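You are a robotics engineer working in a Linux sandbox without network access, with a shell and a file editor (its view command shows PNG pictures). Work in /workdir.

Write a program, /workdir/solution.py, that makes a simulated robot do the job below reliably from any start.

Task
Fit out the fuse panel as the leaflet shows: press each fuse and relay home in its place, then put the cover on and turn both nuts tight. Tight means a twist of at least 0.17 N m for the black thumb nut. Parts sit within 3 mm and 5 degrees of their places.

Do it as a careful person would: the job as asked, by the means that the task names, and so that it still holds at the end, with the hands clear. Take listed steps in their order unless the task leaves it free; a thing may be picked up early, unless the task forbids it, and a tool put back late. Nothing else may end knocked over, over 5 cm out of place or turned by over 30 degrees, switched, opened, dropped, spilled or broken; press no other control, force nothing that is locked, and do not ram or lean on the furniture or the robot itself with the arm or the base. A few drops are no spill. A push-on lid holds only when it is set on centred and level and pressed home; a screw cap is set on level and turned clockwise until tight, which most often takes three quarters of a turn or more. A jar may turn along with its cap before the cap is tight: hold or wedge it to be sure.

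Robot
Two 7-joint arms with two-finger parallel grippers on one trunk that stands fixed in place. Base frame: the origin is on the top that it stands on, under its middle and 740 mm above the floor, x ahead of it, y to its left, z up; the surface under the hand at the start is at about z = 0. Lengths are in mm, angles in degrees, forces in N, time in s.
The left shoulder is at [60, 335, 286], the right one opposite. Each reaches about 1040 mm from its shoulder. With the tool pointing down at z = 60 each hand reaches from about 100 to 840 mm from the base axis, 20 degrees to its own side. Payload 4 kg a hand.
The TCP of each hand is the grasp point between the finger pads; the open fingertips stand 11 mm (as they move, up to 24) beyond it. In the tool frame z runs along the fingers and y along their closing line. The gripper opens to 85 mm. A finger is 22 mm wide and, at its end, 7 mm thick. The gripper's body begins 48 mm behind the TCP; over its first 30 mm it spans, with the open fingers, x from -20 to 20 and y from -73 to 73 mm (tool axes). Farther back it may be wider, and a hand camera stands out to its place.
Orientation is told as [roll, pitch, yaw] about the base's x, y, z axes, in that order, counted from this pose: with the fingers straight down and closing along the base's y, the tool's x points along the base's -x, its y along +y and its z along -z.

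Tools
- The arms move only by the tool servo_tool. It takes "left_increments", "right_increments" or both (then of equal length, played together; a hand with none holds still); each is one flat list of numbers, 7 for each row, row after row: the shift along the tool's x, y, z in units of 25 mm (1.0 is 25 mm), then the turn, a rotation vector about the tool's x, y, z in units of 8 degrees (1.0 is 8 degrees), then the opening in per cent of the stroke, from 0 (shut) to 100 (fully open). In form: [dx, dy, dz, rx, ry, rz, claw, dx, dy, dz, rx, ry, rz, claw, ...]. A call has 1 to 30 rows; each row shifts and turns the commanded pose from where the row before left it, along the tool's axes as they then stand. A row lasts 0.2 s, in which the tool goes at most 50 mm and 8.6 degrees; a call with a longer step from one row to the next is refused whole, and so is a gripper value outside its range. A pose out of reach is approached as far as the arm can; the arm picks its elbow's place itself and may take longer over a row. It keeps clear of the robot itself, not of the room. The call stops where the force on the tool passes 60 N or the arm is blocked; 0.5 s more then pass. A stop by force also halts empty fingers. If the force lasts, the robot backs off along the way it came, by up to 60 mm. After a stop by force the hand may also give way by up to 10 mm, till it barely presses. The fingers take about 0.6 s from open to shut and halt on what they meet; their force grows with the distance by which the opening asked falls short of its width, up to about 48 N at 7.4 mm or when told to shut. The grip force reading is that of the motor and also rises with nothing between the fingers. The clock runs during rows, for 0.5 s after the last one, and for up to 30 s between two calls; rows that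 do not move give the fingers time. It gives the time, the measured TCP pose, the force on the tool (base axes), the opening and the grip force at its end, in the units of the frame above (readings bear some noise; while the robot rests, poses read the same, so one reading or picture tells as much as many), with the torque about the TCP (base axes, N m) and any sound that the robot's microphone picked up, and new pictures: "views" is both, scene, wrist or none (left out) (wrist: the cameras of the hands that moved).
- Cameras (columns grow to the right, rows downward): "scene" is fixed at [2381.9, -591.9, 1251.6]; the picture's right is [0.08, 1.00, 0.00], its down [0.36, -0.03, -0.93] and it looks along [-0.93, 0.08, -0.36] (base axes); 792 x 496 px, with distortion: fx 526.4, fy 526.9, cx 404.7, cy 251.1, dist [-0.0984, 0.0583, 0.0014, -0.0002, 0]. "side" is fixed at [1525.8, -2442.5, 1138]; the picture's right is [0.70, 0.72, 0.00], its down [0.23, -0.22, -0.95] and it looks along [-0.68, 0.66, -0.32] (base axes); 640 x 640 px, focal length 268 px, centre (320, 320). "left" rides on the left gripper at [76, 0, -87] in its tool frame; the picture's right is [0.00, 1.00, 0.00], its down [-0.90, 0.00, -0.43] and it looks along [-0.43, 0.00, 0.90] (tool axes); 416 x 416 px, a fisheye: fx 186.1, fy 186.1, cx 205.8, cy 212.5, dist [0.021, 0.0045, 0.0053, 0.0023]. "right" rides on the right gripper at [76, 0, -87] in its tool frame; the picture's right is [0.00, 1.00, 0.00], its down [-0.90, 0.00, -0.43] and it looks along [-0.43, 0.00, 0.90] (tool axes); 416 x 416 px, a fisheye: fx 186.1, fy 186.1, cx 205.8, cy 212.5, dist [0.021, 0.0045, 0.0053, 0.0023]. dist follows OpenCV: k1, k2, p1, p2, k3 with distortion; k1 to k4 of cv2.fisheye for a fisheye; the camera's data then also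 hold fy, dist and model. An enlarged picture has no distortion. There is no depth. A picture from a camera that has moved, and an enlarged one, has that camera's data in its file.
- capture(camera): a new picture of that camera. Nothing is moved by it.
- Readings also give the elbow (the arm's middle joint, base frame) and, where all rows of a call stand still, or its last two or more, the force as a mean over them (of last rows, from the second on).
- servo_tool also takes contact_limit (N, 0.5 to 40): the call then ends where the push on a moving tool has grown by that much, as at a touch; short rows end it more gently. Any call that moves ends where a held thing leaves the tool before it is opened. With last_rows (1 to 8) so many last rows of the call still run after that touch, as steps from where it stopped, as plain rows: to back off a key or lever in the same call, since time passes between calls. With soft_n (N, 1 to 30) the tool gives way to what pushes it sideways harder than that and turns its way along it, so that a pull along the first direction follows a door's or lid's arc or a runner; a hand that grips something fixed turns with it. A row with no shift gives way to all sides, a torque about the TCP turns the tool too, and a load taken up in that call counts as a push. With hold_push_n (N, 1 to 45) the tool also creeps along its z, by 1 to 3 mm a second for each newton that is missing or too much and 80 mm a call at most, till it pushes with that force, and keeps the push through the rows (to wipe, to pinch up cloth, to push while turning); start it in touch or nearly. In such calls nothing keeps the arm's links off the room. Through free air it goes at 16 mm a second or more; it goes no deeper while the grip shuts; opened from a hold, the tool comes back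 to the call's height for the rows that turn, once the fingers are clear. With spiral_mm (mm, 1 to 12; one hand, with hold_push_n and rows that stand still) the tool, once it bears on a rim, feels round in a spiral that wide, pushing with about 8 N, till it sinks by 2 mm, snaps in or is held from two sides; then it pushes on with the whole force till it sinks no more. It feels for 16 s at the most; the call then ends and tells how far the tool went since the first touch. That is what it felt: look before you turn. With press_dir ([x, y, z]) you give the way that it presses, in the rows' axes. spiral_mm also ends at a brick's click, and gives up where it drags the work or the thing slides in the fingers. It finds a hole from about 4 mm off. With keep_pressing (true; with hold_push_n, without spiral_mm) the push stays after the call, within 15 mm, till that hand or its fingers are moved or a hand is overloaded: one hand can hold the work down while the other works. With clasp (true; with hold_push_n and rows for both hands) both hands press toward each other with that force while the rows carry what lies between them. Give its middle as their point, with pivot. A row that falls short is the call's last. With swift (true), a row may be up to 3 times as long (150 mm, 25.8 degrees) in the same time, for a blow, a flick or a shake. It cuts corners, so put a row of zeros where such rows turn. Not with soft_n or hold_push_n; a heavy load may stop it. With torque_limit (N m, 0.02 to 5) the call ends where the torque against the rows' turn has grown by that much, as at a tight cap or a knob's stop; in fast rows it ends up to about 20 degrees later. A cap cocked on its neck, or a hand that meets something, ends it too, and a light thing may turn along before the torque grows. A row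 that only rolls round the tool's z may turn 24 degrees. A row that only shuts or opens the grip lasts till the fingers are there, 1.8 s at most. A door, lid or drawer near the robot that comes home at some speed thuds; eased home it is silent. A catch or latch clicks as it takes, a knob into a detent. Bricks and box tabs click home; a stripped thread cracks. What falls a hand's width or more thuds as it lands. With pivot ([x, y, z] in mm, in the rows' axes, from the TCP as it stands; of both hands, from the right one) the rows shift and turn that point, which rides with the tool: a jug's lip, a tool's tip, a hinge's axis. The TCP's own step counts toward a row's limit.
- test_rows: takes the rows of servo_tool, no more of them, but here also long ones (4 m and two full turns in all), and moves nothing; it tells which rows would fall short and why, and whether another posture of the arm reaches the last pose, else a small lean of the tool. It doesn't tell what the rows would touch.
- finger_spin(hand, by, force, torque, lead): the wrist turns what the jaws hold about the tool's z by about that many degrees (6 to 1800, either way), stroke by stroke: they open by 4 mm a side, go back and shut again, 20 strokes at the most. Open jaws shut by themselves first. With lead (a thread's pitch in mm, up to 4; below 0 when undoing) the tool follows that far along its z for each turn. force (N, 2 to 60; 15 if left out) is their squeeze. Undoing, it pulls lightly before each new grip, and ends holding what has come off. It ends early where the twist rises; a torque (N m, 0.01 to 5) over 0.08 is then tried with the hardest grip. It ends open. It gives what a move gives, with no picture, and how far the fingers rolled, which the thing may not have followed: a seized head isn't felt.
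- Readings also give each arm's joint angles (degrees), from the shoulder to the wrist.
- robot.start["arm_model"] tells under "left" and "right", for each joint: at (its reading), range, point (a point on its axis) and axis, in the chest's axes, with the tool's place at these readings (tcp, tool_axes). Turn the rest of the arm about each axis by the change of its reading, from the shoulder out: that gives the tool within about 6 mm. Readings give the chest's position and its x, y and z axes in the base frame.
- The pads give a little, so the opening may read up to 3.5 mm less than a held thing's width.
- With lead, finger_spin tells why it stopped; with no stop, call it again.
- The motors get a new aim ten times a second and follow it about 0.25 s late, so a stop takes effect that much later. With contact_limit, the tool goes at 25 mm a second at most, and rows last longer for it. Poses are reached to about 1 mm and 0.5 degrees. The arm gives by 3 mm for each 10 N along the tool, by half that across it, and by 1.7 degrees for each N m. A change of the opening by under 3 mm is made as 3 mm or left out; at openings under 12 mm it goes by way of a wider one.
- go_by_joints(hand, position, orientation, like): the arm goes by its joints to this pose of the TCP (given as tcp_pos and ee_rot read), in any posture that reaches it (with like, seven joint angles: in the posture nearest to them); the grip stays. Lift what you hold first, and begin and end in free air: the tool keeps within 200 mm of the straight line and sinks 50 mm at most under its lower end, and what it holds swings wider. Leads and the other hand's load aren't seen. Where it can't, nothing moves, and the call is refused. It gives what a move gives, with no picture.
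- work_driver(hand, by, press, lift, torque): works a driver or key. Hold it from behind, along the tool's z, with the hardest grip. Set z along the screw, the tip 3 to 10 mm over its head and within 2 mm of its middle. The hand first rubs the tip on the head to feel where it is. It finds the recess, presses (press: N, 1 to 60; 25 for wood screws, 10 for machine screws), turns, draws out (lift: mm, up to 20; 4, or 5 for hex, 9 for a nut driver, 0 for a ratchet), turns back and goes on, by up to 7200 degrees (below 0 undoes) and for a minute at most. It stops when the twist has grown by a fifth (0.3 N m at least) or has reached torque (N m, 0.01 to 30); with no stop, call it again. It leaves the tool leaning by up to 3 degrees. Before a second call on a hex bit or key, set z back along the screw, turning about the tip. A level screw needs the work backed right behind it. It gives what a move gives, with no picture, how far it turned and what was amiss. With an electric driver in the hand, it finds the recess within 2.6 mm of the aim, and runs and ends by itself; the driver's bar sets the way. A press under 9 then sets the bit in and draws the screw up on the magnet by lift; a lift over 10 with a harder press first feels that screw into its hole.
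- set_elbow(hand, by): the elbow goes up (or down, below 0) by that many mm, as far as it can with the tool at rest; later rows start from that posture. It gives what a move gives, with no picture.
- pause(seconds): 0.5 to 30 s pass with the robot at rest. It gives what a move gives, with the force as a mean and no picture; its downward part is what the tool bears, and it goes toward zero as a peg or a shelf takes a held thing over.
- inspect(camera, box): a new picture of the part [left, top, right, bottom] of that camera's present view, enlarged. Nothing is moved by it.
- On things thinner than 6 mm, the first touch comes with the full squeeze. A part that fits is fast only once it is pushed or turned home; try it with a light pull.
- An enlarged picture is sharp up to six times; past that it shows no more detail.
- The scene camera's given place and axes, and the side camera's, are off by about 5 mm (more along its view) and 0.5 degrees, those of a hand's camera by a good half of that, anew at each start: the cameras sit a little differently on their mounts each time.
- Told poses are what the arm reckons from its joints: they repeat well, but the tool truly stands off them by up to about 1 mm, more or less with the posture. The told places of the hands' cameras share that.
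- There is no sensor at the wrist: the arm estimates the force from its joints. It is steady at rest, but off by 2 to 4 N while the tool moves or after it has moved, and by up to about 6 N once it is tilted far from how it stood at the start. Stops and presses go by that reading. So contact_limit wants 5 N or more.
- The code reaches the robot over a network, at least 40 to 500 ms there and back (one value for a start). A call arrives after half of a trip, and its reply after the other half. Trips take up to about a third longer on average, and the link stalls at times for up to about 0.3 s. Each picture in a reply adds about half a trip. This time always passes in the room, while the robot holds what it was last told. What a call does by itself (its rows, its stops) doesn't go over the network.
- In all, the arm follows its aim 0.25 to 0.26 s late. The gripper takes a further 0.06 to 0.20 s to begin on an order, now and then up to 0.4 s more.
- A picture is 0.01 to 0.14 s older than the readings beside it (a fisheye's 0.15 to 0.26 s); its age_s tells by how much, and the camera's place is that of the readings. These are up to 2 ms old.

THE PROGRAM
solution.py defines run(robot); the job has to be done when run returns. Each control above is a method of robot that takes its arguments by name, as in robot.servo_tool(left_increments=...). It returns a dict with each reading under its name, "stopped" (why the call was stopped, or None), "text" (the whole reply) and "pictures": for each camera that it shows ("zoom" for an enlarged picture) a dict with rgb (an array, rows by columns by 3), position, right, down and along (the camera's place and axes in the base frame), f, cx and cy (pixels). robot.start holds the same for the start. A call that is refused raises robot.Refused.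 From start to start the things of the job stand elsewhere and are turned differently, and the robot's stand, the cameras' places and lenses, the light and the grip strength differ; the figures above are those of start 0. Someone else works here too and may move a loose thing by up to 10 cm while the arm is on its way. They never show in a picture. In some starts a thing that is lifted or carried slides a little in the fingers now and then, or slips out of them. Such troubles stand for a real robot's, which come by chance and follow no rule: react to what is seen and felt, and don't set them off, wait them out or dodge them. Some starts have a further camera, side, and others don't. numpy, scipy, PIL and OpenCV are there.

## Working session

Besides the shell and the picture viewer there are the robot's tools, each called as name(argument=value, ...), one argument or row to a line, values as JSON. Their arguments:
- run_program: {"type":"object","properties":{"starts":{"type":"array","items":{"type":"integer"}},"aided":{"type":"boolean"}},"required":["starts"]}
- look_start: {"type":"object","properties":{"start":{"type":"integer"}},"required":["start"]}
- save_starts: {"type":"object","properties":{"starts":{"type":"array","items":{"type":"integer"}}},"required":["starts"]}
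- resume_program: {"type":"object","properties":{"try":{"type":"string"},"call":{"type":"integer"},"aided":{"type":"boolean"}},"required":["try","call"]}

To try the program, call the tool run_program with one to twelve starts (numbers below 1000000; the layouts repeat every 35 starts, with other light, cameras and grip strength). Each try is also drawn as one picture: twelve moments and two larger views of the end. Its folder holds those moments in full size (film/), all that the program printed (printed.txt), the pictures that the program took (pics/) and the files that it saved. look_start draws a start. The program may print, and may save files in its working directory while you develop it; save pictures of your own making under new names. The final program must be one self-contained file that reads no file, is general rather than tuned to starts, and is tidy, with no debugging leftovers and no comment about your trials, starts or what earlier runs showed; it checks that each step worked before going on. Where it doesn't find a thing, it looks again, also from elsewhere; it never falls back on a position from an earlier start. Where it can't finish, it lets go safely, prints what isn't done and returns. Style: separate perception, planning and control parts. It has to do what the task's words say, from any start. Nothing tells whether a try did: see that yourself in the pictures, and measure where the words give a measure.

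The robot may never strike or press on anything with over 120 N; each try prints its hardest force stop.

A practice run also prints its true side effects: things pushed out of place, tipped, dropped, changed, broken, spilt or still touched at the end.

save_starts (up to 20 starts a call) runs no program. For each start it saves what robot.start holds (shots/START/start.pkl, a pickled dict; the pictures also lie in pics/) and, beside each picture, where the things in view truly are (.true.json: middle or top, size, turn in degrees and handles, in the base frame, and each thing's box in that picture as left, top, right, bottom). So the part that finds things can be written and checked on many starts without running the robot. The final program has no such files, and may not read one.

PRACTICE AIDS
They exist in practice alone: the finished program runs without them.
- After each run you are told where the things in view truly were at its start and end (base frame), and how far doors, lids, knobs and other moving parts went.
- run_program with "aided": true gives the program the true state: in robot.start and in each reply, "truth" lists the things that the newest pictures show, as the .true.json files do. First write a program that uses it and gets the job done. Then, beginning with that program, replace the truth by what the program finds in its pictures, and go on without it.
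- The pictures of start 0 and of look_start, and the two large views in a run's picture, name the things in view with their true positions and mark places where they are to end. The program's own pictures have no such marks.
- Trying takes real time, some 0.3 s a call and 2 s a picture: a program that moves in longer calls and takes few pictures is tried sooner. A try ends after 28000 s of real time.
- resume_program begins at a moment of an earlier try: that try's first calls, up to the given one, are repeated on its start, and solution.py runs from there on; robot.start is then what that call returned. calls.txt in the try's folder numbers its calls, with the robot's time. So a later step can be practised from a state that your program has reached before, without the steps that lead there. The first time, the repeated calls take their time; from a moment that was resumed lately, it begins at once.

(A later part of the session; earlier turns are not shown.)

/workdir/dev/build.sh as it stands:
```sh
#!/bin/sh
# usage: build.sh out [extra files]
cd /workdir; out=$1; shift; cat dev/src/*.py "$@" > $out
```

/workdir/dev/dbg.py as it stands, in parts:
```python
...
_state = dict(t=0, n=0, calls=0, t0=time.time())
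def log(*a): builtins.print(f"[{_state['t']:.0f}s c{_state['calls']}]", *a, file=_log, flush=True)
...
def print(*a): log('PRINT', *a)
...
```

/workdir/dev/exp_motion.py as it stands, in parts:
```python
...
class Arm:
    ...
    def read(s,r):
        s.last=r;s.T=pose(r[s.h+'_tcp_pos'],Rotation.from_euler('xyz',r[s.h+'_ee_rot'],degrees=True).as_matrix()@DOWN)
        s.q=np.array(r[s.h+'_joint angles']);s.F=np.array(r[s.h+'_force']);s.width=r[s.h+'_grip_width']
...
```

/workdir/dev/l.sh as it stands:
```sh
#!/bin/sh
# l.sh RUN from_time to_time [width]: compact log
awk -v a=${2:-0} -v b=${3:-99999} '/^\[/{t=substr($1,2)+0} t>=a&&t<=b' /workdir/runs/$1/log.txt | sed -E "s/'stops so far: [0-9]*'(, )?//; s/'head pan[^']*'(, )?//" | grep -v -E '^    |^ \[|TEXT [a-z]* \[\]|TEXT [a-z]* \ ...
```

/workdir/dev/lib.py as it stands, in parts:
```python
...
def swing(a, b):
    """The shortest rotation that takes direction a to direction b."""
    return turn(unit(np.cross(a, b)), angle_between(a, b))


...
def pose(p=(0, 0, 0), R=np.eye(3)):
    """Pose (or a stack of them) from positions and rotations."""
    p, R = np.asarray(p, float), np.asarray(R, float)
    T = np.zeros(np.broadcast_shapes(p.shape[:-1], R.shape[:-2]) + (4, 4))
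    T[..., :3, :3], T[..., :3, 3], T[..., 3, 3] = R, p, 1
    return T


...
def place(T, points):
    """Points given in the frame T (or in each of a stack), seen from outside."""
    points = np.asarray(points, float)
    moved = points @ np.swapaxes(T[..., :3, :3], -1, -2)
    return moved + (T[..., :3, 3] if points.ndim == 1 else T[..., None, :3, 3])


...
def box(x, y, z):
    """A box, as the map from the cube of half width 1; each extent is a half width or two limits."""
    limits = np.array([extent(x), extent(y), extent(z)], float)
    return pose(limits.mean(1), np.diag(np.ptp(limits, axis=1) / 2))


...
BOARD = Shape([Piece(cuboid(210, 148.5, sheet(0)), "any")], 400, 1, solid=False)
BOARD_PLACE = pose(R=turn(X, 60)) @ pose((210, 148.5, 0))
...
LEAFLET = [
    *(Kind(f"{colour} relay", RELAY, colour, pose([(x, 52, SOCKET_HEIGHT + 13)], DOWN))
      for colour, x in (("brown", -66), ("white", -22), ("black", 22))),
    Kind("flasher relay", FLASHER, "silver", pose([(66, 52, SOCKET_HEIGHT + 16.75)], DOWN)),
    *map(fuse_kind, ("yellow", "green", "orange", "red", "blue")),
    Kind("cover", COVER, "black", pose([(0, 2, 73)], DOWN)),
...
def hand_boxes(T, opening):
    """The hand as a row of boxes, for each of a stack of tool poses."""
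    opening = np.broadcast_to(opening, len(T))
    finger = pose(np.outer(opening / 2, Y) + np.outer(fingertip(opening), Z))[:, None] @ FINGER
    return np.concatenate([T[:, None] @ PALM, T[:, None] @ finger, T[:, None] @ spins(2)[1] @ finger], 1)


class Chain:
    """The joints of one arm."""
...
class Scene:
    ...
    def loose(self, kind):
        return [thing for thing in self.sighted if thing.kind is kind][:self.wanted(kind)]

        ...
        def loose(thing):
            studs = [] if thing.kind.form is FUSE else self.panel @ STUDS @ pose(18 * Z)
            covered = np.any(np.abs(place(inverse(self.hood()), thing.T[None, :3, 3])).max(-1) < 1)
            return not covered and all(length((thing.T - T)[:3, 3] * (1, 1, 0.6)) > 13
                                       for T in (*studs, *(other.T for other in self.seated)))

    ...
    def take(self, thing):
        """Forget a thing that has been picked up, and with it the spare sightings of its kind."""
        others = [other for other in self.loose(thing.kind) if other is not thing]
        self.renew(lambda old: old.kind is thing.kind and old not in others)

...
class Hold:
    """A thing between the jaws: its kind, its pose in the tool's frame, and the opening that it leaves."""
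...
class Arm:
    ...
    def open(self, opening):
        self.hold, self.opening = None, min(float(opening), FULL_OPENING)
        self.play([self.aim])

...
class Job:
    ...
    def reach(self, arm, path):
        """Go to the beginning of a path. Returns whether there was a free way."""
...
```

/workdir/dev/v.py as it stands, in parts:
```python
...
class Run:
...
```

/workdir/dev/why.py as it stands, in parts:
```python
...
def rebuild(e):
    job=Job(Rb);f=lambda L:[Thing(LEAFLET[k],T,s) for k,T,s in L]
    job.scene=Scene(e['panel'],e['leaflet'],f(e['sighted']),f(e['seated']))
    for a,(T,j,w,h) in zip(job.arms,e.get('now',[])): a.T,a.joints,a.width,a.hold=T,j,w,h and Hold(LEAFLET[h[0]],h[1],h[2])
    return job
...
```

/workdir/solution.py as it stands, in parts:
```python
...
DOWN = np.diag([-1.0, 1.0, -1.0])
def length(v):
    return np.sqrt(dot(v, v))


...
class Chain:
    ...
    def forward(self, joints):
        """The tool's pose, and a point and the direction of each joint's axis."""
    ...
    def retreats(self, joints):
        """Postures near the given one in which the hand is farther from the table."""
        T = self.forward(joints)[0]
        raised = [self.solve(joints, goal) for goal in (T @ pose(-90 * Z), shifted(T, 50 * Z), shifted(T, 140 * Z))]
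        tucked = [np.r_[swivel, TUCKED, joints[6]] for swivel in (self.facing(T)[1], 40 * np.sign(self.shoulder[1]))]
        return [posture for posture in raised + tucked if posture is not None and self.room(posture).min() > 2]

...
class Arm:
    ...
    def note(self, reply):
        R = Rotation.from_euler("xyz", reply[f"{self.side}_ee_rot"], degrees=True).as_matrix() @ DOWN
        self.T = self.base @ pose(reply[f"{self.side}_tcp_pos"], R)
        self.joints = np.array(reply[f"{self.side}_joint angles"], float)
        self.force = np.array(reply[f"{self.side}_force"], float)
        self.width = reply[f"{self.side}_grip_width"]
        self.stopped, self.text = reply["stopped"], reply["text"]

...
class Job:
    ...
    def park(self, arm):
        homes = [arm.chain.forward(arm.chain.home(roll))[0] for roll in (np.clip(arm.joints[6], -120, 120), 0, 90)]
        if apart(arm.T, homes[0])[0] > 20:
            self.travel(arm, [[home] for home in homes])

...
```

```bash
cd /workdir; grep -h "leant\|rammed\|struck" runs/0[345]*/log.txt | cut -c1-150 | head; grep -h REFUSED runs/05*/log.txt runs/049*/log.txt | sed 's/.*REFUSED the //; s/arm refused: it found no way there; nothing moved//' | tr -s ' ' | sort | awk 'NR%3==0' | head -40; grep -c REFUSED runs/051*/log.txt | tr '\n' ' '; cat tmp/x.py | head -30; python3 - <<'E'
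import glob,collections
h=collections.Counter()
for f in glob.glob('/workdir/runs/051*/calls.txt'):
    t0=0
    for l in open(f):
        p=l.split()
        try: t=float(p[1])
        except: continue
        if 'go_by' in l: h[int(t-t0)]+=1
        t0=t
print(sorted(h.items()))
E
```

```text
[2050s c1117]    TEXT left ['the left upper arm leant on something, up to 22 N', "stopped in row 18 (left hand): the force on the tool changed by as m
[2052s c1118]    TEXT left ['the left upper arm leant on something, up to 20 N']
[2053s c1119]    TEXT left ['the left upper arm leant on something, up to 18 N']
[556s c245]    TEXT left ['the left upper arm leant on something, up to 36 N', 'hardest press of base, trunk or arm so far: 36 N']
left [ 16. 37. -22. 104. 20. 42. 132.] [ 37. 43. 1. 106. -91. 36. -46.]
left [ 16. 63. -6. 42. 30. 43. 108.] [14. 49. 1. 42. -1. 70. 34.]
left [ 18. 67. -8. 43. 40. 33. 132.] [14. 49. 1. 42. -1. 70. 34.]
left [ 20. 32. -20. 118. -2. 29. -80.] [ 37. 43. 1. 106. -90. 35. 133.]
left [ 24. 50. -2. 62. 1. 69. 123.] [ 42. 45. 1. 100. -88. 33. -54.]
left [ 28. 35. -1. 104. 1. 41. 82.] [ 37. 43. 1. 106. -91. 36. -46.]
left [ 29. 38. -0. 102. -21. 38. -86.] [ 37. 43. 1. 106. -90. 35. 134.]
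left [ 31. 47. -6. 90. -65. 41. -88.] [29. 59. 2. 43. -2. 77. 64.]
left [ 32. 45. -4. 108. -97. 36. -126.] [41. 55. 2. 54. -2. 71. 51.]
left [ 33. 43. -5. 106. -89. 32. -135.] [29. 59. 2. 44. -1. 77. 52.]
left [ 33. 48. -4. 94. -72. 44. -82.] [41. 55. 2. 54. -2. 71. 51.]
left [ 35. 28. 4. 118. -3. 34. -126.] [ 37. 43. 1. 106. -90. 35. 133.]
left [ 36. 49. -3. 104. -104. 39. -123.] [35. 56. 2. 51. -1. 73. 27.]
left [ 37. 50. 0. 91. -79. 49. -86.] [35. 56. 2. 51. -1. 73. 27.]
left [ 38. 46. -3. 101. -92. 32. -138.] [43. 51. 2. 63. -2. 66. 48.]
left [ 44. 37. -2. 99. -0. 41. 109.] [ 44. 45. 1. 97. -76. 30. -67.]
left [ 48. 31. -17. 120. -6. 28. -37.] [ 37. 43. 1. 106. -90. 35. 134.]
left [ 5. 71. -69. 109. 27. 34. 6.] [ 39. 47. 1. 104. -103. 41. 144.]
left [ 53. 68. 1. 33. -12. 69. 48.] [ 45. 44. 1. 95. -66. 30. -78.]
left [ 69. 24. 2. 126. -1. 29. -70.] [ 37. 43. 1. 106. -90. 35. 134.]
left [ 86. 42. 3. 88. -3. 50. -126.] [ 37. 43. 1. 106. -90. 35. 133.]
left [13. 49. -1. 41. -0. 70. 34.] [ 41. 56. 1. 69. -53. 19. -115.]
left [37. 41. -1. 90. 1. 49. 69.] [ 42. 46. 1. 99. -89. 33. -53.]
left [52. 54. 0. 63. -0. 63. 39.] [ 37. 43. 1. 106. -90. 35. -46.]
right [ -14. 38. -5. 122. -58. 49. -119.] [35. 49. 2. 66. -2. 65. 57.]
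right [ -16. 39. -4. 122. -61. 51. -114.] [36. 47. 2. 61. -1. 73. 56.]
right [ -3. -11. -3. 125. 6. 80. 80.] [ 5. -19. 1. 137. 9. 80. 75.]
right [ 18. 27. 15. 128. -16. 43. -99.] [-23. 31. -7. 118. -48. 56. 53.]
right [ 28. 33. 4. 109. -3. 39. -135.] [-58. 39. -69. 113. -12. 47. 93.]
right [ 41. 23. -16. 127. 15. 33. -42.] [-38. 45. -39. 121. -33. 31. 126.]
right [ 8. 20. 3. 133. -2. 26. -10.] [-46. 39. -40. 117. -29. 45. 125.]
right [-10. 43. -14. 103. -38. 53. -78.] [33. 52. 2. 50. -1. 78. 59.]
right [-119. 10. -4. 135. -0. 58. -12.] [-36. -9. -8. 135. 7. 73. 116.]
right [-136. 19. 30. 136. -9. 51. -74.] [-36. -9. -8. 135. 7. 73. 116.]
right [-17. 29. 7. 116. -49. 67. -34.] [-48. 55. -56. 121. -4. 27. 99.]
right [-38. -4. 11. 135. 7. 69. 61.] [-20. -11. 2. 135. 9. 74. 108.]
right [-52. -3. 2. 135. 6. 68. 76.] [-36. -9. -8. 135. 7. 73. 116.]
right [-81. -1. -18. 134. 4. 67. 43.] [-20. -11. 2. 135. 9. 74. 108.]
right arm refused: row 1 steps farther than a row can; nothing moved [-52. -3. 2. 135. 6. 68. 76.] 0
runs/051_start157/log.txt:0 runs/051_start158/log.txt:4 runs/051_start164/log.txt:4 runs/051_start165/log.txt:3 runs/051_start178/log.txt:4 runs/051_start180/log.txt:5 runs/051_start182/log.txt:9 runs/051_start184/log.txt:10 runs/051_start185/log.txt:1 runs/051_start186/log.txt:4 runs/051_start187/log.txt:0 runs/051_start188/log.txt:6 

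def _run(robot):
    job = Job(robot)
    job.persist(job.prepare)
    kind = LEAFLET[-2]; job.fit(kind, job.scene.vacant(kind)[0])
    kind = LEAFLET[-1]
    for n, at in enumerate([(-50, 40, 74), (112, -40, 14)]):
        seat = job.scene.vacant(kind)[n]
        def mess():
            arm = job.fetch(kind, seat, [])
            T = job.scene.panel @ pose(at) @ spins(2) @ pose(R=DOWN) @ pose(-arm.hold.T[2, 3] * Z)
            job.travel(arm, [[shifted(t, 60 * Z), t] for t in T])
            arm.feel(-45 * Z, 8, 4); arm.open(32); arm.move(shifted(arm.T, 50 * Z))
        job.persist(mess)
        log('==== MESSED'); job.upsets = 1
        def right():
            for thing in job.scene.sighted:
                if length(thing.T[:2, 3] - place(job.scene.panel, at)[:2]) < 20: log('   SIGHTED', _fmt(thing), [round(t.score, 2) for t in job.scene.sighted if t.kind is kind][:5]); thing.score += 1
            job.scene.renew(lambda o: False)
            arm = job.fetch(kind, seat, [])
            log('==== RIGHTED'); job.check_hold(arm, [1.5, 0.3, 1.5, 0.5, 1, 0.5]); job.set_down(arm)
        job.persist(right)
[(0, 4), (1, 666), (2, 665), (3, 621), (4, 326), (5, 314), (6, 186), (7, 90), (8, 84), (9, 86), (10, 65), (11, 39), (12, 49), (13, 56), (14, 33), (15, 8), (16, 2), (20, 1)]
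```

```bash
cd /workdir; cat > tmp/x.py <<'E'

def _run(robot):
    job = Job(robot); a = job.left
    job.park(job.right)
    def go(q):
        q = np.array(q, float); T = a.chain.forward(q)[0]; t0 = _state['t']; j0 = a.joints
        ang = Rotation.from_matrix(T[:3, :3] @ DOWN).as_euler("xyz", degrees=True)
        tr = np.array([a.chain.forward(j)[0][:3, 3] for j in np.linspace(j0, q, 21)])
        try:
            a.note(robot.go_by_joints(hand='left', position=T[:3, 3].tolist(), orientation=ang.tolist(), like=q.tolist())); r = f"{_state['t'] - t0:.1f}s err {np.abs(a.joints - q).max():.0f}"
        except robot.Refused as e: r = 'refused'
        log((q - j0).round(), r, 'sink', (min(tr[0, 2], tr[-1, 2]) - tr[:, 2].min()).round(), 'len', length(np.diff(tr, axis=0)).sum().round())
    H = np.array([30, 14, 0, 86, 0, 80, 100])
    go(H); log(a.text)
    for d in ([0, 0, 0, 0, 0, 0, -150], [0, 0, 0, 0, 0, 0, -50], [0, 0, 0, 0, -60, 0, 0], [0, 0, 0, 0, 0, -40, 0], [-30, 0, 0, 0, 0, 0, 0], [-30, 0, 0, 0, -60, -40, -150]):
        go(H + d); go(H)
    A = np.array([29, 48, 1, 74, -1, 57, 112]); B = np.array([42, 46, 1, 99, -89, 33, -53])
    vias = a.chain.retreats(A)[:3]
    go(vias[2]); go(A)
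    for V in vias[1:]:
        log('via', V.round())
        go(V); go(B)
        for q in np.linspace(B, V, 3)[1:]: go(q)
        for q in np.linspace(V, B, 4)[1:]: go(q)
        go(V); go(B)
E
dev/build.sh solution.py dev/dbg.py tmp/x.py
```

```text
(no output)
```

run_program(
  starts=[184],
)

```text
start 184: the program ran to its end; ended at 178 s after 34 calls; force stops 0; side effects: none; picture: runs/052_start184/film.png
truly, at the start (base frame, mm): panel cover middle [862.0, 69.0, 34.0], turned 150.0 degrees; yellow blade fuse middle [312.0, -283.0, 4.0], turned -9.0 degrees; yellow blade fuse middle [172.0, -294.0, 4.0], turned 120.0 degrees; yellow blade fuse middle [503.0, 52.0, 4.0], turned -1.0 degrees; yellow blade fuse middle [163.0, -181.0, 4.0], turned -125.0 degrees; green blade fuse middle [394.0, 64.0, 4.0], turned -25.0 degrees; green blade fuse middle [202.0, -54.0, 4.0], turned -130.0 degrees; green blade fuse middle [126.0, 53.0, 4.0], turned -132.0 degrees; orange blade fuse middle [112.0, -118.0, 4.0], turned 11.0 degrees; orange blade fuse middle [574.0, -278.0, 4.0], turned -152.0 degrees; red blade fuse middle [489.0, -256.0, 4.0], turned 75.0 degrees; blue blade fuse middle [278.0, -302.0, 4.0], turned -143.0 degrees; blue blade fuse middle [392.0, -25.0, 7.0], turned 180.0 degrees; brown relay middle [238.0, 25.0, 14.0], turned 137.0 degrees; white relay middle [407.0, -235.0, 14.0], turned -82.0 degrees; black relay middle [570.0, 50.0, 14.0], turned -139.0 degrees
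truly, at the end (base frame, mm): panel cover middle [862.0, 69.0, 34.0], turned 150.0 degrees; yellow blade fuse middle [312.0, -283.0, 4.0], turned -9.0 degrees; yellow blade fuse middle [172.0, -294.0, 4.0], turned 120.0 degrees; yellow blade fuse middle [503.0, 52.0, 4.0], turned -1.0 degrees; yellow blade fuse middle [163.0, -181.0, 4.0], turned -125.0 degrees; green blade fuse middle [394.0, 64.0, 4.0], turned -25.0 degrees; green blade fuse middle [202.0, -54.0, 4.0], turned -130.0 degrees; green blade fuse middle [126.0, 53.0, 4.0], turned -132.0 degrees; orange blade fuse middle [112.0, -118.0, 4.0], turned 11.0 degrees; orange blade fuse middle [574.0, -278.0, 4.0], turned -152.0 degrees; red blade fuse middle [489.0, -256.0, 4.0], turned 75.0 degrees; blue blade fuse middle [278.0, -302.0, 4.0], turned -143.0 degrees; blue blade fuse middle [392.0, -25.0, 7.0], turned 180.0 degrees; brown relay middle [238.0, 25.0, 14.0], turned 137.0 degrees; white relay middle [407.0, -235.0, 14.0], turned -82.0 degrees; black relay middle [570.0, 50.0, 14.0], turned -139.0 degrees
```

```bash
cd /workdir; cut -c1-150 runs/052_start184/log.txt | tr -s ' ' | grep -v "^left_\|^right_\|^chest"
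```

```text
[6s c2] [ 34. -7. 44. -2. -15. 3. -39.] 3.0s err 2 sink 0.0 len 46.0
[6s c2] t: 6.1
[14s c3] [ 2. 0. 2. -0. -1. 0. -149.] 8.4s err 1 sink 0.0 len 1.0
[23s c4] [ -1. 0. -1. -0. 0. 0. 149.] 8.5s err 3 sink 0.0 len 1.0
[26s c5] [ 2. -0. 3. 0. -1. 0. -49.] 3.5s err 3 sink 0.0 len 1.0
[30s c6] [-2. 0. -3. -0. 1. -0. 49.] 3.6s err 2 sink 0.0 len 1.0
[34s c7] [ 2. -0. 2. 0. -60. 0. 0.] 3.9s err 2 sink 0.0 len 319.0
[38s c8] [ 2. -0. 2. 0. 59. 0. 0.] 4.0s err 0 sink 0.0 len 319.0
[41s c9] [ -0. 0. -0. 0. 0. -40. -0.] 3.0s err 1 sink 0.0 len 217.0
[44s c10] [ 1. -0. 1. 0. -1. 40. 1.] 2.9s err 3 sink 0.0 len 216.0
[46s c11] [-28. 0. 3. -0. -1. 0. 1.] 2.3s err 1 sink 0.0 len 215.0
[48s c12] [31. 0. 1. -0. -0. 0. 0.] 2.3s err 2 sink 0.0 len 216.0
[57s c13] [ -28. -0. 2. 0. -61. -40. -149.] 8.4s err 0 sink 0.0 len 371.0
[65s c14] [ 30. 0. -0. 0. 60. 40. 150.] 8.4s err 2 sink 0.0 len 368.0
[67s c15] [ 0. 26. 3. -24. -1. -3. 12.] 2.1s err 1 sink 0.0 len 202.0
[69s c16] [ -1. 8. -2. 12. 1. -20. -0.] 2.0s err 0 sink 0.0 len 139.0
[69s c16] via [ 29. 45. 1. 71. -1. 64. 112.]
[71s c17] [ 0. -4. 0. -3. 0. 6. -0.] 1.3s err 1 sink 0.0 len 50.0
[80s c18] [ 13. 2. 1. 28. -88. -31. -165.] 9.2s err 2 sink 0.0 len 311.0
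[85s c19] [ -5. -1. 2. -14. 43. 16. 82.] 5.1s err 1 sink 0.0 len 85.0
[90s c20] [ -6. -1. 1. -14. 43. 16. 84.] 5.1s err 3 sink 1.0 len 227.0
[94s c21] [ 6. 0. 3. 10. -32. -11. -54.] 3.6s err 2 sink 0.0 len 167.0
[97s c22] [ 5. 0. 2. 10. -31. -10. -54.] 3.7s err 1 sink 0.0 len 103.0
[101s c23] [ 5. 0. 1. 10. -30. -10. -55.] 3.8s err 1 sink 0.0 len 41.0
[110s c24] [-12. -1. 1. -28. 88. 31. 165.] 9.1s err 3 sink 0.0 len 311.0
[120s c25] [ 15. 1. 3. 29. -90. -31. -163.] 9.2s err 1 sink 0.0 len 314.0
[120s c25] via [ 29. 40. 1. 62. -1. 77. 112.]
[129s c26] [-12. -6. 2. -37. 87. 45. 165.] 9.2s err 0 sink 0.0 len 355.0
[138s c27] [ 13. 6. -0. 37. -88. -44. -165.] 9.3s err 2 sink 0.0 len 355.0
[143s c28] [ -5. -3. 2. -19. 44. 23. 82.] 5.1s err 2 sink 0.0 len 107.0
[148s c29] [ -5. -3. 2. -19. 43. 23. 83.] 5.1s err 1 sink 0.0 len 250.0
[152s c30] [ 4. 2. -1. 13. -29. -15. -55.] 3.8s err 1 sink 0.0 len 184.0
[156s c31] [ 4. 2. -1. 13. -29. -15. -55.] 3.7s err 0 sink 0.0 len 109.0
[159s c32] [ 4. 2. 0. 12. -30. -15. -55.] 3.7s err 1 sink 0.0 len 63.0
[169s c33] [-12. -6. 2. -37. 88. 44. 164.] 9.2s err 0 sink 0.0 len 356.0
[178s c34] [ 13. 6. -0. 37. -88. -44. -165.] 9.3s err 2 sink 0.0 len 356.0
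```

```bash
cd /workdir; grep -l "leant" runs/*/log.txt; f=$(grep -l "leant" runs/0[34]*/log.txt|head -1); n=$(grep -n -m1 "leant" $f | cut -d: -f1); sed -n "$((n-6)),$((n+5))p" $f | cut -c1-200; dev/l.sh 051_start184 568 630 200 | grep -v hardest | tail -4; cd dev; cat > ../tmp/t55.py <<'E'
from why import *
r=Run('/workdir/keep/051_start184');e=[e for e in r.events if 'leaflet' in e][0]
print(place(e['leaflet']@BOARD_PLACE,BOARD.corners)[::2])
ims=[]
for n in ('02_241s','03_586s','11_5641s'):
    im=cv2.imread(f'/workdir/keep/051_start184/film/{n}.png');print(im.shape)
import glob
print([f.split('/')[-1] for f in sorted(glob.glob('/workdir/keep/051_start184/pics/000*'))])
im=cv2.imread('/workdir/keep/051_start184/pics/000_scene.png');cv2.imwrite('/workdir/tmp/a.png',cv2.resize(im[130:380,380:630],None,fx=4,fy=4,interpolation=cv2.INTER_CUBIC))
E
./py ../tmp/t55.py
```

```text
runs/030_start9/log.txt
runs/051_start184/log.txt
[2026s c1105] PICK <cover [860.2  70.1  58.5] up[ 0.  0. -1.] s=0.67> [528.9 -87.7  73. ]
[2032s c1109]    refine v 225 [ 0.8   0.09  0.01  0.   -0.   -0.03] 0.34
[2033s c1110]    settle [839.3  82.9 102.1] [ 0.   0.  23.5] -> None L [839.4  82.2 102.1] F [ 2.6  0.2 -1.3] w 30.4
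[2035s c1111]    feel [ 12.6  -7.4 -25.4] 8 -> False L [852.2  74.8  76.8] F [ 2.  0. -1.] w 30.4
[2036s c1112]    shut hold[-0.5  0.  20.8]z[-0.5   0.    0.87]w16 8.8 29.0 -> None L [852.   74.8  77.2] F [0.8 0.6 0.2] w 16.0
[2038s c1113] SET_DOWN L
[2050s c1117]    TEXT left ['the left upper arm leant on something, up to 22 N', "stopped in row 18 (left hand): the force on the tool changed by as much as was asked; the commanded pose now lies on t
[2050s c1117]    feel [ -0.  -0. -68.] 6 -> True L [ 635.7 -311.3   78. ] F [ 4.   1.2 -4.6] w 16.0
[2052s c1118]    TEXT left ['the left upper arm leant on something, up to 20 N']
[2053s c1119]    TEXT left ['the left upper arm leant on something, up to 18 N']
[2070s c1131]    locate v 226 1.00 [ 641. -320.] <cover [ 640.9 -320.8   58.3] up[-0.  0. -1.] s=0.69>
[2070s c1131] PICK <cover [ 640.9 -320.8   58.3] up[-0.  0. -1.] s=0.69> [528.9 -87.7  73. ]
[614s c278] settle [552.2 -37.5 89.5]
[616s c279] feel [0 0 -23.5] 8 -> True R [551.7 -37.9 77.9] F [0.5 1.2 1. ] w 0.0
[623s c285] press 50 -> True R [551.2 -39.1 74.4] F [-0.2 1.1 1.4] w 0.0
[624s c286] ==== FIT flasher relay [595.9 -37.1 40.7] real 890 [30 43. 0 76. 0 59. 60.] [-5. 14. 4. 86. -1. 80 -59.]
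[[173.3 115.1  -0.2]
 [142.9 260.4 257.1]
 [584.4 200.8  -0. ]
 [554.1 346.1 257.2]]
(400, 640, 3)
(400, 640, 3)
(400, 640, 3)
['000_left.json', '000_left.png', '000_right.json', '000_right.png', '000_scene.json', '000_scene.png', '000_side.json', '000_side.png']
```

View /workdir/tmp/a.png

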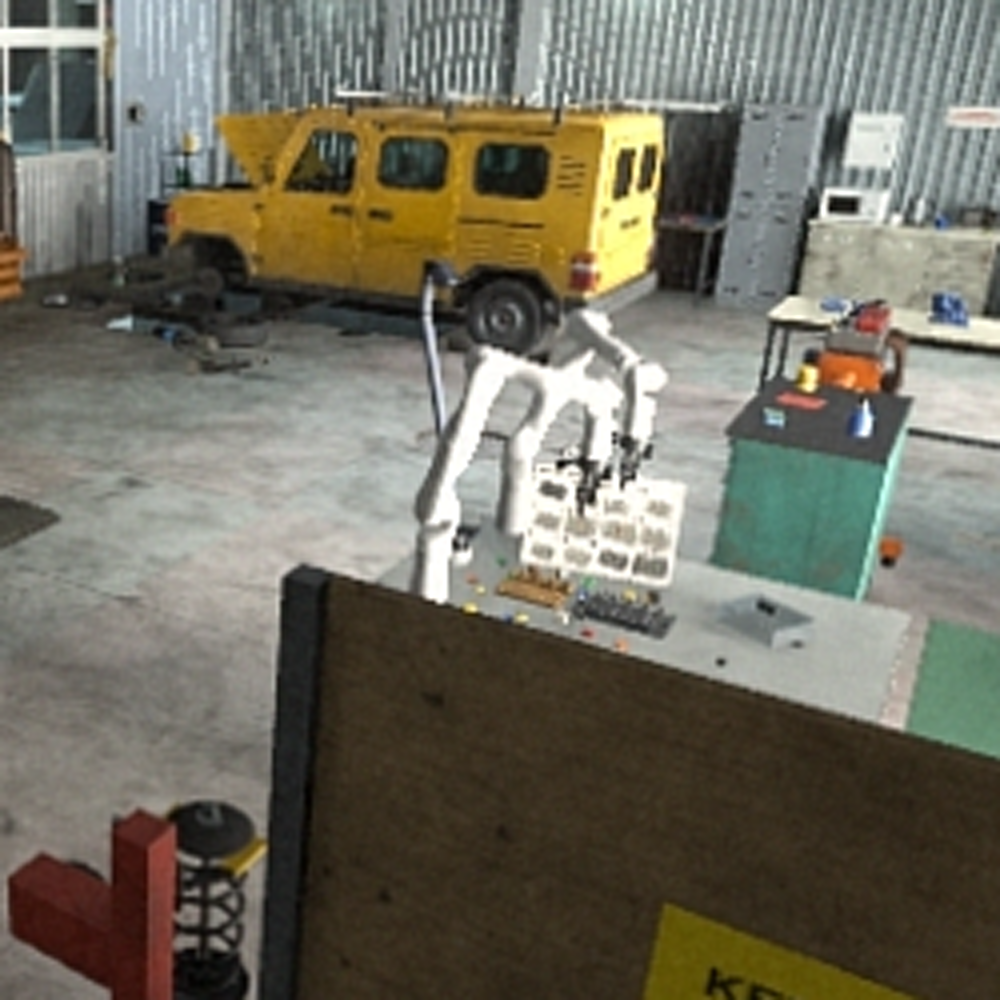

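```bash
cd /workdir; cat > tmp/x.py <<'E'

def _run(robot):
    job = Job(robot); a = job.left
    def go(q):
        q = np.array(q, float); T = a.chain.forward(q)[0]; t0 = _state['t']; j0 = a.joints
        ang = Rotation.from_matrix(T[:3, :3] @ DOWN).as_euler("xyz", degrees=True)
        tr = np.array([a.chain.forward(j)[0][:3, 3] for j in np.linspace(j0, q, 21)])
        try:
            a.note(robot.go_by_joints(hand='left', position=T[:3, 3].tolist(), orientation=ang.tolist(), like=q.tolist())); r = f"{_state['t'] - t0:.1f}s ({1 + np.abs(q - j0).max() / 20:.1f}) err {np.abs(a.joints - q).max():.0f}"
        except robot.Refused as e: r = 'refused'
        log((q - j0).round(), r, a.width)
    A = a.joints; B = np.array([42, 46, 1, 99, -89, 33, -53]); log(A, job.right.joints)
    vias = a.chain.retreats(A)[:3]
    for V in vias[1:2]:
        go(V); go(B)
        for q in np.linspace(B, V, 3)[1:]: go(q)
        for q in np.linspace(V, B, 4)[1:]: go(q)
        go(V)
        for q in np.linspace(V, B, 3)[1:]: go(q)
    H = np.array([30, 14, 0, 86, 0, 80, 100])
    go(H - [0, 0, 0, 0, 0, 0, 100]); go(H)
    for d in ([0, 0, 0, 0, 0, 0, -150], [0, 0, 0, 0, 0, 0, -220], [0, 0, 0, 0, -60, 0, 0], [0, 0, 0, 0, 0, -40, 0], [-30, 0, 0, 0, 0, 0, 0], [-30, 0, 0, 0, -60, -40, -150]):
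        go(H + d); go(H)
    C = np.array([28, 35, -1, 104, 1, 41, 82]); D = np.array([37, 43, 1, 106, -91, 36, -46])
    go(C); go(D)
    for q in np.linspace(a.joints, D, 3)[1:]: go(q)
E
dev/build.sh solution.py dev/dbg.py tmp/x.py
```

```text
(no output)
```

resume_program(
  try="051_start184",
  call=243,
)

```text
start 184: the program ran to its end; ended at 673 s after 30 calls; force stops 0; side effects: fp relay black is still touched; picture: runs/053_start184/film.png
truly, at the start (base frame, mm): panel cover middle [862.0, 69.0, 34.0], turned 150.0 degrees; yellow blade fuse middle [312.0, -283.0, 4.0], turned -9.0 degrees; yellow blade fuse middle [172.0, -294.0, 4.0], turned 120.0 degrees; yellow blade fuse middle [503.0, 52.0, 4.0], turned -1.0 degrees; yellow blade fuse middle [163.0, -181.0, 4.0], turned -125.0 degrees; green blade fuse middle [394.0, 64.0, 4.0], turned -25.0 degrees; green blade fuse middle [202.0, -54.0, 4.0], turned -130.0 degrees; green blade fuse middle [126.0, 53.0, 4.0], turned -132.0 degrees; orange blade fuse middle [112.0, -118.0, 4.0], turned 11.0 degrees; orange blade fuse middle [574.0, -278.0, 4.0], turned -152.0 degrees; red blade fuse middle [489.0, -256.0, 4.0], turned 75.0 degrees; blue blade fuse middle [278.0, -302.0, 4.0], turned -143.0 degrees; blue blade fuse middle [392.0, -25.0, 7.0], turned 180.0 degrees; brown relay middle [238.0, 25.0, 14.0], turned 137.0 degrees; white relay middle [407.0, -235.0, 14.0], turned -82.0 degrees; black relay middle [570.0, 50.0, 14.0], turned -139.0 degrees
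truly, at the end (base frame, mm): panel cover middle [862.0, 69.0, 34.0], turned 150.0 degrees; yellow blade fuse middle [312.0, -283.0, 4.0], turned -9.0 degrees; yellow blade fuse middle [503.0, 52.0, 4.0], turned -1.0 degrees; yellow blade fuse middle [163.0, -181.0, 4.0], turned -125.0 degrees; green blade fuse middle [394.0, 64.0, 4.0], turned -25.0 degrees; green blade fuse middle [202.0, -54.0, 4.0], turned -130.0 degrees; green blade fuse middle [126.0, 53.0, 4.0], turned -132.0 degrees; orange blade fuse middle [112.0, -118.0, 4.0], turned 11.0 degrees; orange blade fuse middle [574.0, -278.0, 4.0], turned -152.0 degrees; red blade fuse middle [489.0, -256.0, 4.0], turned 75.0 degrees; blue blade fuse middle [278.0, -302.0, 4.0], turned -143.0 degrees; blue blade fuse middle [392.0, -25.0, 7.0], turned 180.0 degrees; brown relay middle [464.0, -38.0, 32.0], turned 0.0 degrees; white relay middle [508.0, -38.0, 32.0], turned 0.0 degrees; black relay middle [421.0, -167.0, 93.0], turned 90.0 degrees; flasher relay middle [311.0, 51.0, 15.0], turned 120.0 degrees
```

```bash
cd /workdir; cut -c1-150 runs/053*/log.txt | tr -s ' ' | grep -v "^left_\|^right_\|^chest\|\['hardest"
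```

```text
[543s c2] [ 28.6 48.5 1. 73.5 -0.9 57.6 111.5] [ -5.1 13.8 4. 86.3 -1.1 79.8 -30.5]
[546s c3] [ 0. -3. 0. -3. 0. 7. -0.] 2.1s (1.3) err 1 28.0
[546s c3] [ 14. 1. 0. 29. -89. -31. -164.] refused 28.0
[551s c4] [ 7. 0. 1. 14. -45. -16. -82.] 5.8s (5.1) err 1 28.0
[557s c5] [ -7. -1. -1. -14. 45. 15. 81.] 5.5s (5.1) err 3 28.0
[560s c6] [ 6. 0. 3. 10. -31. -11. -54.] 3.7s (3.7) err 2 28.0
[565s c7] [ 6. 0. 2. 10. -31. -10. -54.] 4.1s (3.7) err 0 28.0
[570s c8] [ 4. 0. -0. 9. -29. -10. -55.] 4.9s (3.8) err 2 28.0
[570s c8] [-12. -1. 2. -28. 87. 32. 165.] refused 28.0
[577s c9] [ -5. -1. 2. -14. 43. 16. 83.] 7.6s (5.1) err 2 28.0
[584s c10] [ 8. 0. 2. 15. -46. -15. -80.] 7.4s (5.0) err 2 28.0
[592s c11] [-11. -32. 1. -13. 88. 48. 53.] 7.5s (5.4) err 2 28.0
[598s c12] [ -2. 0. -2. 0. 0. -0. 100.] 5.9s (6.0) err 2 28.0
[606s c13] [ 1. -0. 2. 0. -1. 0. -150.] 8.4s (8.5) err 2 28.0
[615s c14] [ -1. 0. -2. -0. 1. 0. 149.] 8.5s (8.5) err 4 28.0
[627s c15] [ 3. 0. 4. -0. -1. 0. -219.] 12.0s (11.9) err 3 28.0
[639s c16] [ -2. 0. -3. -0. 1. 0. 219.] 11.9s (11.9) err 4 28.0
[643s c17] [ 3. 0. 4. -0. -61. 0. 1.] 4.0s (4.1) err 5 28.0
[647s c18] [ 4. -0. 5. -0. 59. 1. 0.] 4.0s (4.0) err 1 28.0
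[650s c19] [ 1. -0. 1. 0. -0. -40. 0.] 3.0s (3.0) err 0 28.0
[653s c20] [-0. 0. -0. -0. 0. 40. -0.] 2.9s (3.0) err 1 28.0
[655s c21] [-29. -0. 1. 0. -0. 0. 0.] 2.4s (2.5) err 0 28.0
[657s c22] [30. 0. -0. 0. -0. 0. 0.] 2.4s (2.5) err 3 28.0
[657s c22] [ -28. -0. 3. 0. -60. -40. -150.] refused 28.0
[659s c23] [ 2. -0. 3. 0. -0. -0. 0.] 1.2s (1.1) err 3 28.0
[662s c24] [ 0. 21. 2. 18. 0. -39. -18.] 3.1s (3.0) err 1 28.0
[662s c24] [ 8. 8. 1. 2. -91. -5. -128.] refused 28.0
[666s c25] [ 4. 4. 1. 1. -46. -2. -64.] 4.8s (4.2) err 2 28.0
[672s c26] [ 3. 4. -1. 1. -44. -3. -66.] 6.0s (4.3) err 1 28.0
```

```bash
cd /workdir/dev; cat > ../tmp/t56.py <<'E'
from why import *
import lib
def body(self, joints, opening, load):
    tool, points, _ = self.forward(joints)
    links = [pose(a, swing(Z, b - a)) @ box(48, 48, (-30, length(b - a) + 30)) for a, b in (points[[1, 3]], points[[3, 5]])]
    return np.vstack([links, hand_boxes(tool[None], opening)[0], tool @ load])
Chain.body=body
r=Run('/workdir/keep/051_start184')
S=[e for e in r.events if e['tag']=='state']
e=S[2];job=rebuild(e);L=job.left;R=job.right
L.joints=np.array([28.6,48.5,1.,73.5,-0.9,57.6,111.5]);R.joints=np.array([-5.1,13.8,4.,86.3,-1.1,79.8,-30.5])
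kind=[k for k in LEAFLET if k.name=='black relay'][0]
job.scene.take(job.scene.loose(kind)[0])
L.hold=Hold(kind,pose((0,0,14.5),np.c_[Y,Z,X]),28);L.width=28;L.opening=0
T=[v for v in r.views if v['n']==85][0]['tool']
L.swing_to=lambda T,q:print(q.round())
job.reach(L,[T,T@pose(-100*Z)])
print(L.chain.points)
E
./py ../tmp/t56.py; ls ../keep/051_start184/pics | sed -n '180,186p'; python - <<'E'
import json,glob
f=sorted(glob.glob('/workdir/keep/051_start184/pics/*.json'))[89];print(f,open(f).read()[:600])
E
grep -n "FIT" ../runs/051_start184/log.txt | sed -n 3,4p | tr -s ' '; sed -n 250,260p ../runs/051_start184/calls.txt
```

```text
[ 29.  45.   1.  70.  -1.  64. 111.]
[ 42.  46.   1.  99. -89.  33. -53.]
[[ 60.  330.1 157.5]
 [ 59.6 335.5 285.8]
 [110.6 346.1 489.8]
 [159.  345.  694.6]
 [333.5 233.8 668.9]
 [423.8 180.  655.4]
 [423.6 179.9 487.9]]
1214_zoom.png
1215_zoom.json
1215_zoom.png
1216_zoom.json
1216_zoom.png
1217_zoom.json
1217_zoom.png
/workdir/keep/051_start184/pics/1214_zoom.json {"position": [359.0, -219.2, 309.9], "right": [1.0, 0.0021, 0.0001], "down": [0.0018, -0.9026, 0.4304], "along": [0.001, -0.4304, -0.9027], "f": 576.9, "cx": 360.0, "cy": 342.8, "age_s": 0.213}
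58:[505s c224] ==== FIT black relay [551.9 -37.2 37. ] real 752 [ -6. 14. 3. 86. -1. 80. -31.] [ 41. 45. 4. 75. -4. 59. -126.]
122:[624s c286] ==== FIT flasher relay [595.9 -37.1 40.7] real 890 [30. 43. 0. 76. -0. 59. 60.] [ -5. 14. 4. 86. -1. 80. -59.]
250 567.5 s servo_tool
251 569.0 s servo_tool
252 570.3 s servo_tool
253 571.5 s servo_tool
254 572.8 s pause
255 573.0 s inspect
256 574.7 s servo_tool
257 577.3 s go_by_joints
258 581.1 s go_by_joints
259 585.7 s go_by_joints
260 592.4 s go_by_joints
```

```bash
cd /workdir; python dev/s.py 051 182 2500; dev/l.sh 051_start182 2380 2560 200 | grep -v settle | head -60
```

```text
051_start182 [4292s c2367] S....drrp..
   [859s c429|yellow fuse] the right jaws shut to 0.0 mm on the yellow fuse.l.g.d....d...d..ld.@
   [2450s c1249|thumb nut] the jaws found no thumb nut on the stud.l!l.@!l!l!l!l!l!.l!llllSlllSlllS
   [3440s c1797|thumb nut] no thumb nut is to be seen.llllSlllSlllS!llllSgllrrrr
   [4160s c2296|thumb nut] the right arm fell short by 37 mm and 63 degrees.lrrrg
   [4184s c2308|thumb nut] the fingers cannot get at the thumb nut.llll
[2385s c1231] TEXT right ['fingers rolled: 56.0', 'strokes: 1']
[2394s c1233] TEXT right ['fingers rolled: 56.0', 'strokes: 1']
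[2402s c1235] TEXT right ['fingers rolled: 56.0', 'strokes: 1']
[2411s c1237] TEXT right ['fingers rolled: 56.0', 'strokes: 1']
[2420s c1239] TEXT right ['fingers rolled: 56.0', 'strokes: 1']
[2428s c1241] TEXT right ['fingers rolled: 56.0', 'strokes: 1']
[2436s c1243] TEXT right ['fingers rolled: 56.0', 'strokes: 1']
[2445s c1245] TEXT right ['fingers rolled: 56.0', 'strokes: 1']
[2448s c1248] refine v 246 [0.02 -0.05 0.25 -0.01 0.03 0 ] 0.77
[2450s c1249] TEXT right ['fingers rolled: 0.0', 'strokes: 0', 'stopped: the grip shut on nothing']
[2450s c1249] PRINT Setback: the jaws found no thumb nut on the stud.
[2450s c1249] RECOVER
[2455s c1251] feel [0.2 0.2 60 ] 30 5 -> False R [416.2 -86.8 117.6] F [-0.6 -0.2 -1. ] w 5.9
[2455s c1251] LOOK_ROUND [415.9 -87.7 57.4]
[2460s c1258] TIGHTEN R thumb nut [414.7 -88.3 28.5]
[2467s c1262] refine v 251 [0.04 -0.07 -0.19 -0.01 0.04 0 ] 0.67
[2474s c1264] TEXT right ['fingers rolled: 56.0', 'strokes: 1']
[2483s c1266] TEXT right ['fingers rolled: 56.0', 'strokes: 1']
[2492s c1268] TEXT right ['fingers rolled: 56.0', 'strokes: 1']
[2501s c1271] TEXT right ['fingers rolled: 56.0', 'strokes: 1']
[2510s c1273] TEXT right ['fingers rolled: 56.0', 'strokes: 1']
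[2518s c1275] TEXT right ['fingers rolled: 56.0', 'strokes: 1']
[2527s c1277] TEXT right ['fingers rolled: 56.0', 'strokes: 1']
[2531s c1281] refine v 252 [0.01 -0.02 0.32 -0.02 0.03 0 ] 0.78
[2538s c1282] TEXT right ['fingers rolled: 56.0', 'strokes: 1']
[2547s c1284] TEXT right ['fingers rolled: 56.0', 'strokes: 1']
[2555s c1286] TEXT right ['fingers rolled: 56.0', 'strokes: 1']
```

```bash
cd /workdir; dev/l.sh 051_start182 2280 2900 170 | grep -v "settle" | sed "s/.*'fingers rolled: 56.0', 'strokes: 1'\]$/S/" | uniq -c | cut -c6- | head -90
```

```text
 3 S
 1 [2306s c1210] refine v 244 [0.07 -0.11 0.57 0.04 0.05 0 ] 0.78
 8 S
 1 [2378s c1230] refine v 245 [0.02 -0.01 -0.34 -0.02 0.08 0 ] 0.76
 8 S
 1 [2448s c1248] refine v 246 [0.02 -0.05 0.25 -0.01 0.03 0 ] 0.77
 1 [2450s c1249] TEXT right ['fingers rolled: 0.0', 'strokes: 0', 'stopped: the grip shut on nothing']
 1 [2450s c1249] PRINT Setback: the jaws found no thumb nut on the stud.
 1 [2450s c1249] RECOVER
 1 [2455s c1251] feel [0.2 0.2 60 ] 30 5 -> False R [416.2 -86.8 117.6] F [-0.6 -0.2 -1. ] w 5.9
 1 [2455s c1251] LOOK_ROUND [415.9 -87.7 57.4]
 1 [2460s c1258] TIGHTEN R thumb nut [414.7 -88.3 28.5]
 1 [2467s c1262] refine v 251 [0.04 -0.07 -0.19 -0.01 0.04 0 ] 0.67
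 7 S
 1 [2531s c1281] refine v 252 [0.01 -0.02 0.32 -0.02 0.03 0 ] 0.78
 6 S
 1 [2599s c1296] TEXT right ['fingers rolled: 10.0', 'strokes: 1', 'stopped: the grip shut on nothing']
 1 [2599s c1296] PRINT Setback: the jaws found no thumb nut on the stud.
 1 [2599s c1296] RECOVER
 1 [2603s c1298] feel [-0.3 0.2 60 ] 30 5 -> False R [414.6 -87.2 115.3] F [-1.1 -0.3 -1.4] w 5.9
 1 [2603s c1298] LOOK_ROUND [414.9 -87.7 55.4]
 1 [2608s c1305] TIGHTEN R thumb nut [414.7 -88.3 28.5]
 1 [2615s c1309] refine v 257 [-0.03 -0.04 -2.15 0 0.04 0 ] 0.68
 2 S
 1 [2651s c1315] TEXT right ['fingers rolled: 20.0', 'strokes: 2', 'stopped: the twist at the wrist rose to the torque asked for']
 1 [2653s c1318] refine v 258 [0.05 -0.11 0.46 0.04 0.07 0 ] 0.76
 1 [2666s c1319] TEXT right ['fingers rolled: 14.0', 'strokes: 2', 'stopped: the twist at the wrist rose to the torque asked for']
 1 [2669s c1322] refine v 259 [-0.01 -0.01 -0.3 -0.01 0.05 0 ] 0.86
 1 [2670s c1323] ==== FIT thumb nut [643.1 -88. 28.5] real 3083 [0 42. -54. 105. 42. 54. 136.] [-5. 15. 4. 85. -1. 80 50.]
 1 [2698s c1336] locate v 260 0.68 [571. -237.] <thumb nut [569.7 -238.4 9.9] up[0 0 -1.] s=0.69>
 1 [2698s c1336] PICK <thumb nut [569.7 -238.4 9.9] up[0 0 -1.] s=0.69> [643.1 -88. 28.5]
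 1 [2715s c1341] refine v 263 [-0.21 0.95 0 0 0 0 ] 0.64
 1 [2719s c1343] feel [0 0 -16.8] 8 -> False R [569.9 -236.8 24.8] F [-0.1 -1. -0.1] w 37.6
 1 [2720s c1344] shut hold[-0.8 0 14.9]z[0 0 1.]w23.5 12.9 36.5 -> None R [569.1 -237.6 25. ] F [0.4 -0.9 -0.6] w 22.0
 1 [2722s c1345] feel [0 0 30.] 25 5 -> False R [569.8 -237.6 55.3] F [0 -1.2 -0.8] w 22.0
 1 [2724s c1346] feel [0 0 30.] 25 5 -> False R [569.1 -237.7 85.1] F [0 -0.5 -1.5] w 22.0
 1 [2724s c1346] PUT_NUT R [643.1 -88. 28.5]
 1 [2731s c1350] refine v 264 [0.79 -1.45 0 0 0 0 ] 0.92
 1 [2731s c1351] refine v 265 [0.59 0.06 0.15 0.04 0 0 ] 0.81
 1 [2737s c1354] feel [0 0 -19.] 6 -> True R [643.4 -89.6 53.8] F [-2.4 -2.1 1.3] w 22.0
 1 [2740s c1355] TEXT right ['the right tool went since the first touch: [-0.8, 0.1, -5.7]', 'stopped in row 3 (right hand): it sank and bears again, or is held from two sid
 1 [2740s c1355] feel_round 3 8 -> None R [642.8 -89.3 48.2] F [-0.8 -0.8 0.8] w 22.0
 1 [2741s c1357] refine v 266 [0.12 -0.04 -0.11 -0.03 0.32 0 ] 0.79
 1 [2742s c1358] TIGHTEN R thumb nut [643.9 -89.4 28.5]
 1 S
 1 [2754s c1362] TEXT right ['fingers rolled: 0.0', 'strokes: 0', 'stopped: the grip shut on nothing']
 1 [2754s c1362] PRINT Setback: the jaws found no thumb nut on the stud.
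 1 [2754s c1362] RECOVER
 1 [2759s c1364] feel [0 -0.1 60 ] 30 5 -> False R [644. -88.6 119.5] F [0.1 -0.9 -1.4] w 5.9
 1 [2759s c1364] LOOK_ROUND [643.6 -89.1 59.8]
 1 [2764s c1371] TIGHTEN R thumb nut [643.9 -89.4 28.5]
 1 [2771s c1375] refine v 271 [-0.12 0.08 2.59 -0.01 -0.08 0 ] 0.59
 4 S
 1 [2810s c1385] TEXT right ['fingers rolled: 0.0', 'strokes: 0', 'stopped: the grip shut on nothing']
 1 [2810s c1385] PRINT Setback: the jaws found no thumb nut on the stud.
 1 [2810s c1385] RECOVER
 1 [2815s c1387] feel [0.1 -0.4 60 ] 30 5 -> False R [645.7 -88.6 121.5] F [-0.8 -0.6 -2.3] w 5.9
 1 [2815s c1387] LOOK_ROUND [646. -88.4 62.1]
 1 [2820s c1394] TIGHTEN R thumb nut [643.9 -89.4 28.5]
 1 [2827s c1398] refine v 276 [-0.09 0.04 2.19 0 -0.1 0 ] 0.65
 1 S
 1 [2852s c1402] TEXT right ['fingers rolled: 11.0', 'strokes: 1', 'stopped: the grip shut on nothing']
 1 [2852s c1402] PRINT Setback: the jaws found no thumb nut on the stud.
 1 [2852s c1402] RECOVER
 1 [2857s c1404] feel [0.2 -0.2 60 ] 30 5 -> False R [644.6 -88.8 118. ] F [-0.9 -0.2 -0.9] w 5.9
 1 [2857s c1404] LOOK_ROUND [645. -88.7 59. ]
 1 [2862s c1411] TIGHTEN R thumb nut [643.9 -89.4 28.5]
 1 [2868s c1415] refine v 281 [-0.09 0.05 2.35 0 -0.08 0 ] 0.62
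 1 S
 1 [2880s c1419] TEXT right ['fingers rolled: 0.0', 'strokes: 0', 'stopped: the grip shut on nothing']
 1 [2880s c1419] PRINT Setback: the jaws found no thumb nut on the stud.
 1 [2880s c1419] RECOVER
 1 [2884s c1421] feel [-0.1 -0.2 60 ] 30 5 -> False R [645.1 -89.6 119.5] F [-0.9 -0.5 -1.7] w 5.9
 1 [2884s c1421] LOOK_ROUND [645.3 -89.9 59.7]
 1 [2890s c1428] TIGHTEN R thumb nut [643.9 -89.4 28.5]
 1 [2897s c1432] refine v 286 [-0.1 0.07 2.01 -0.03 -0.07 0 ] 0.61
```

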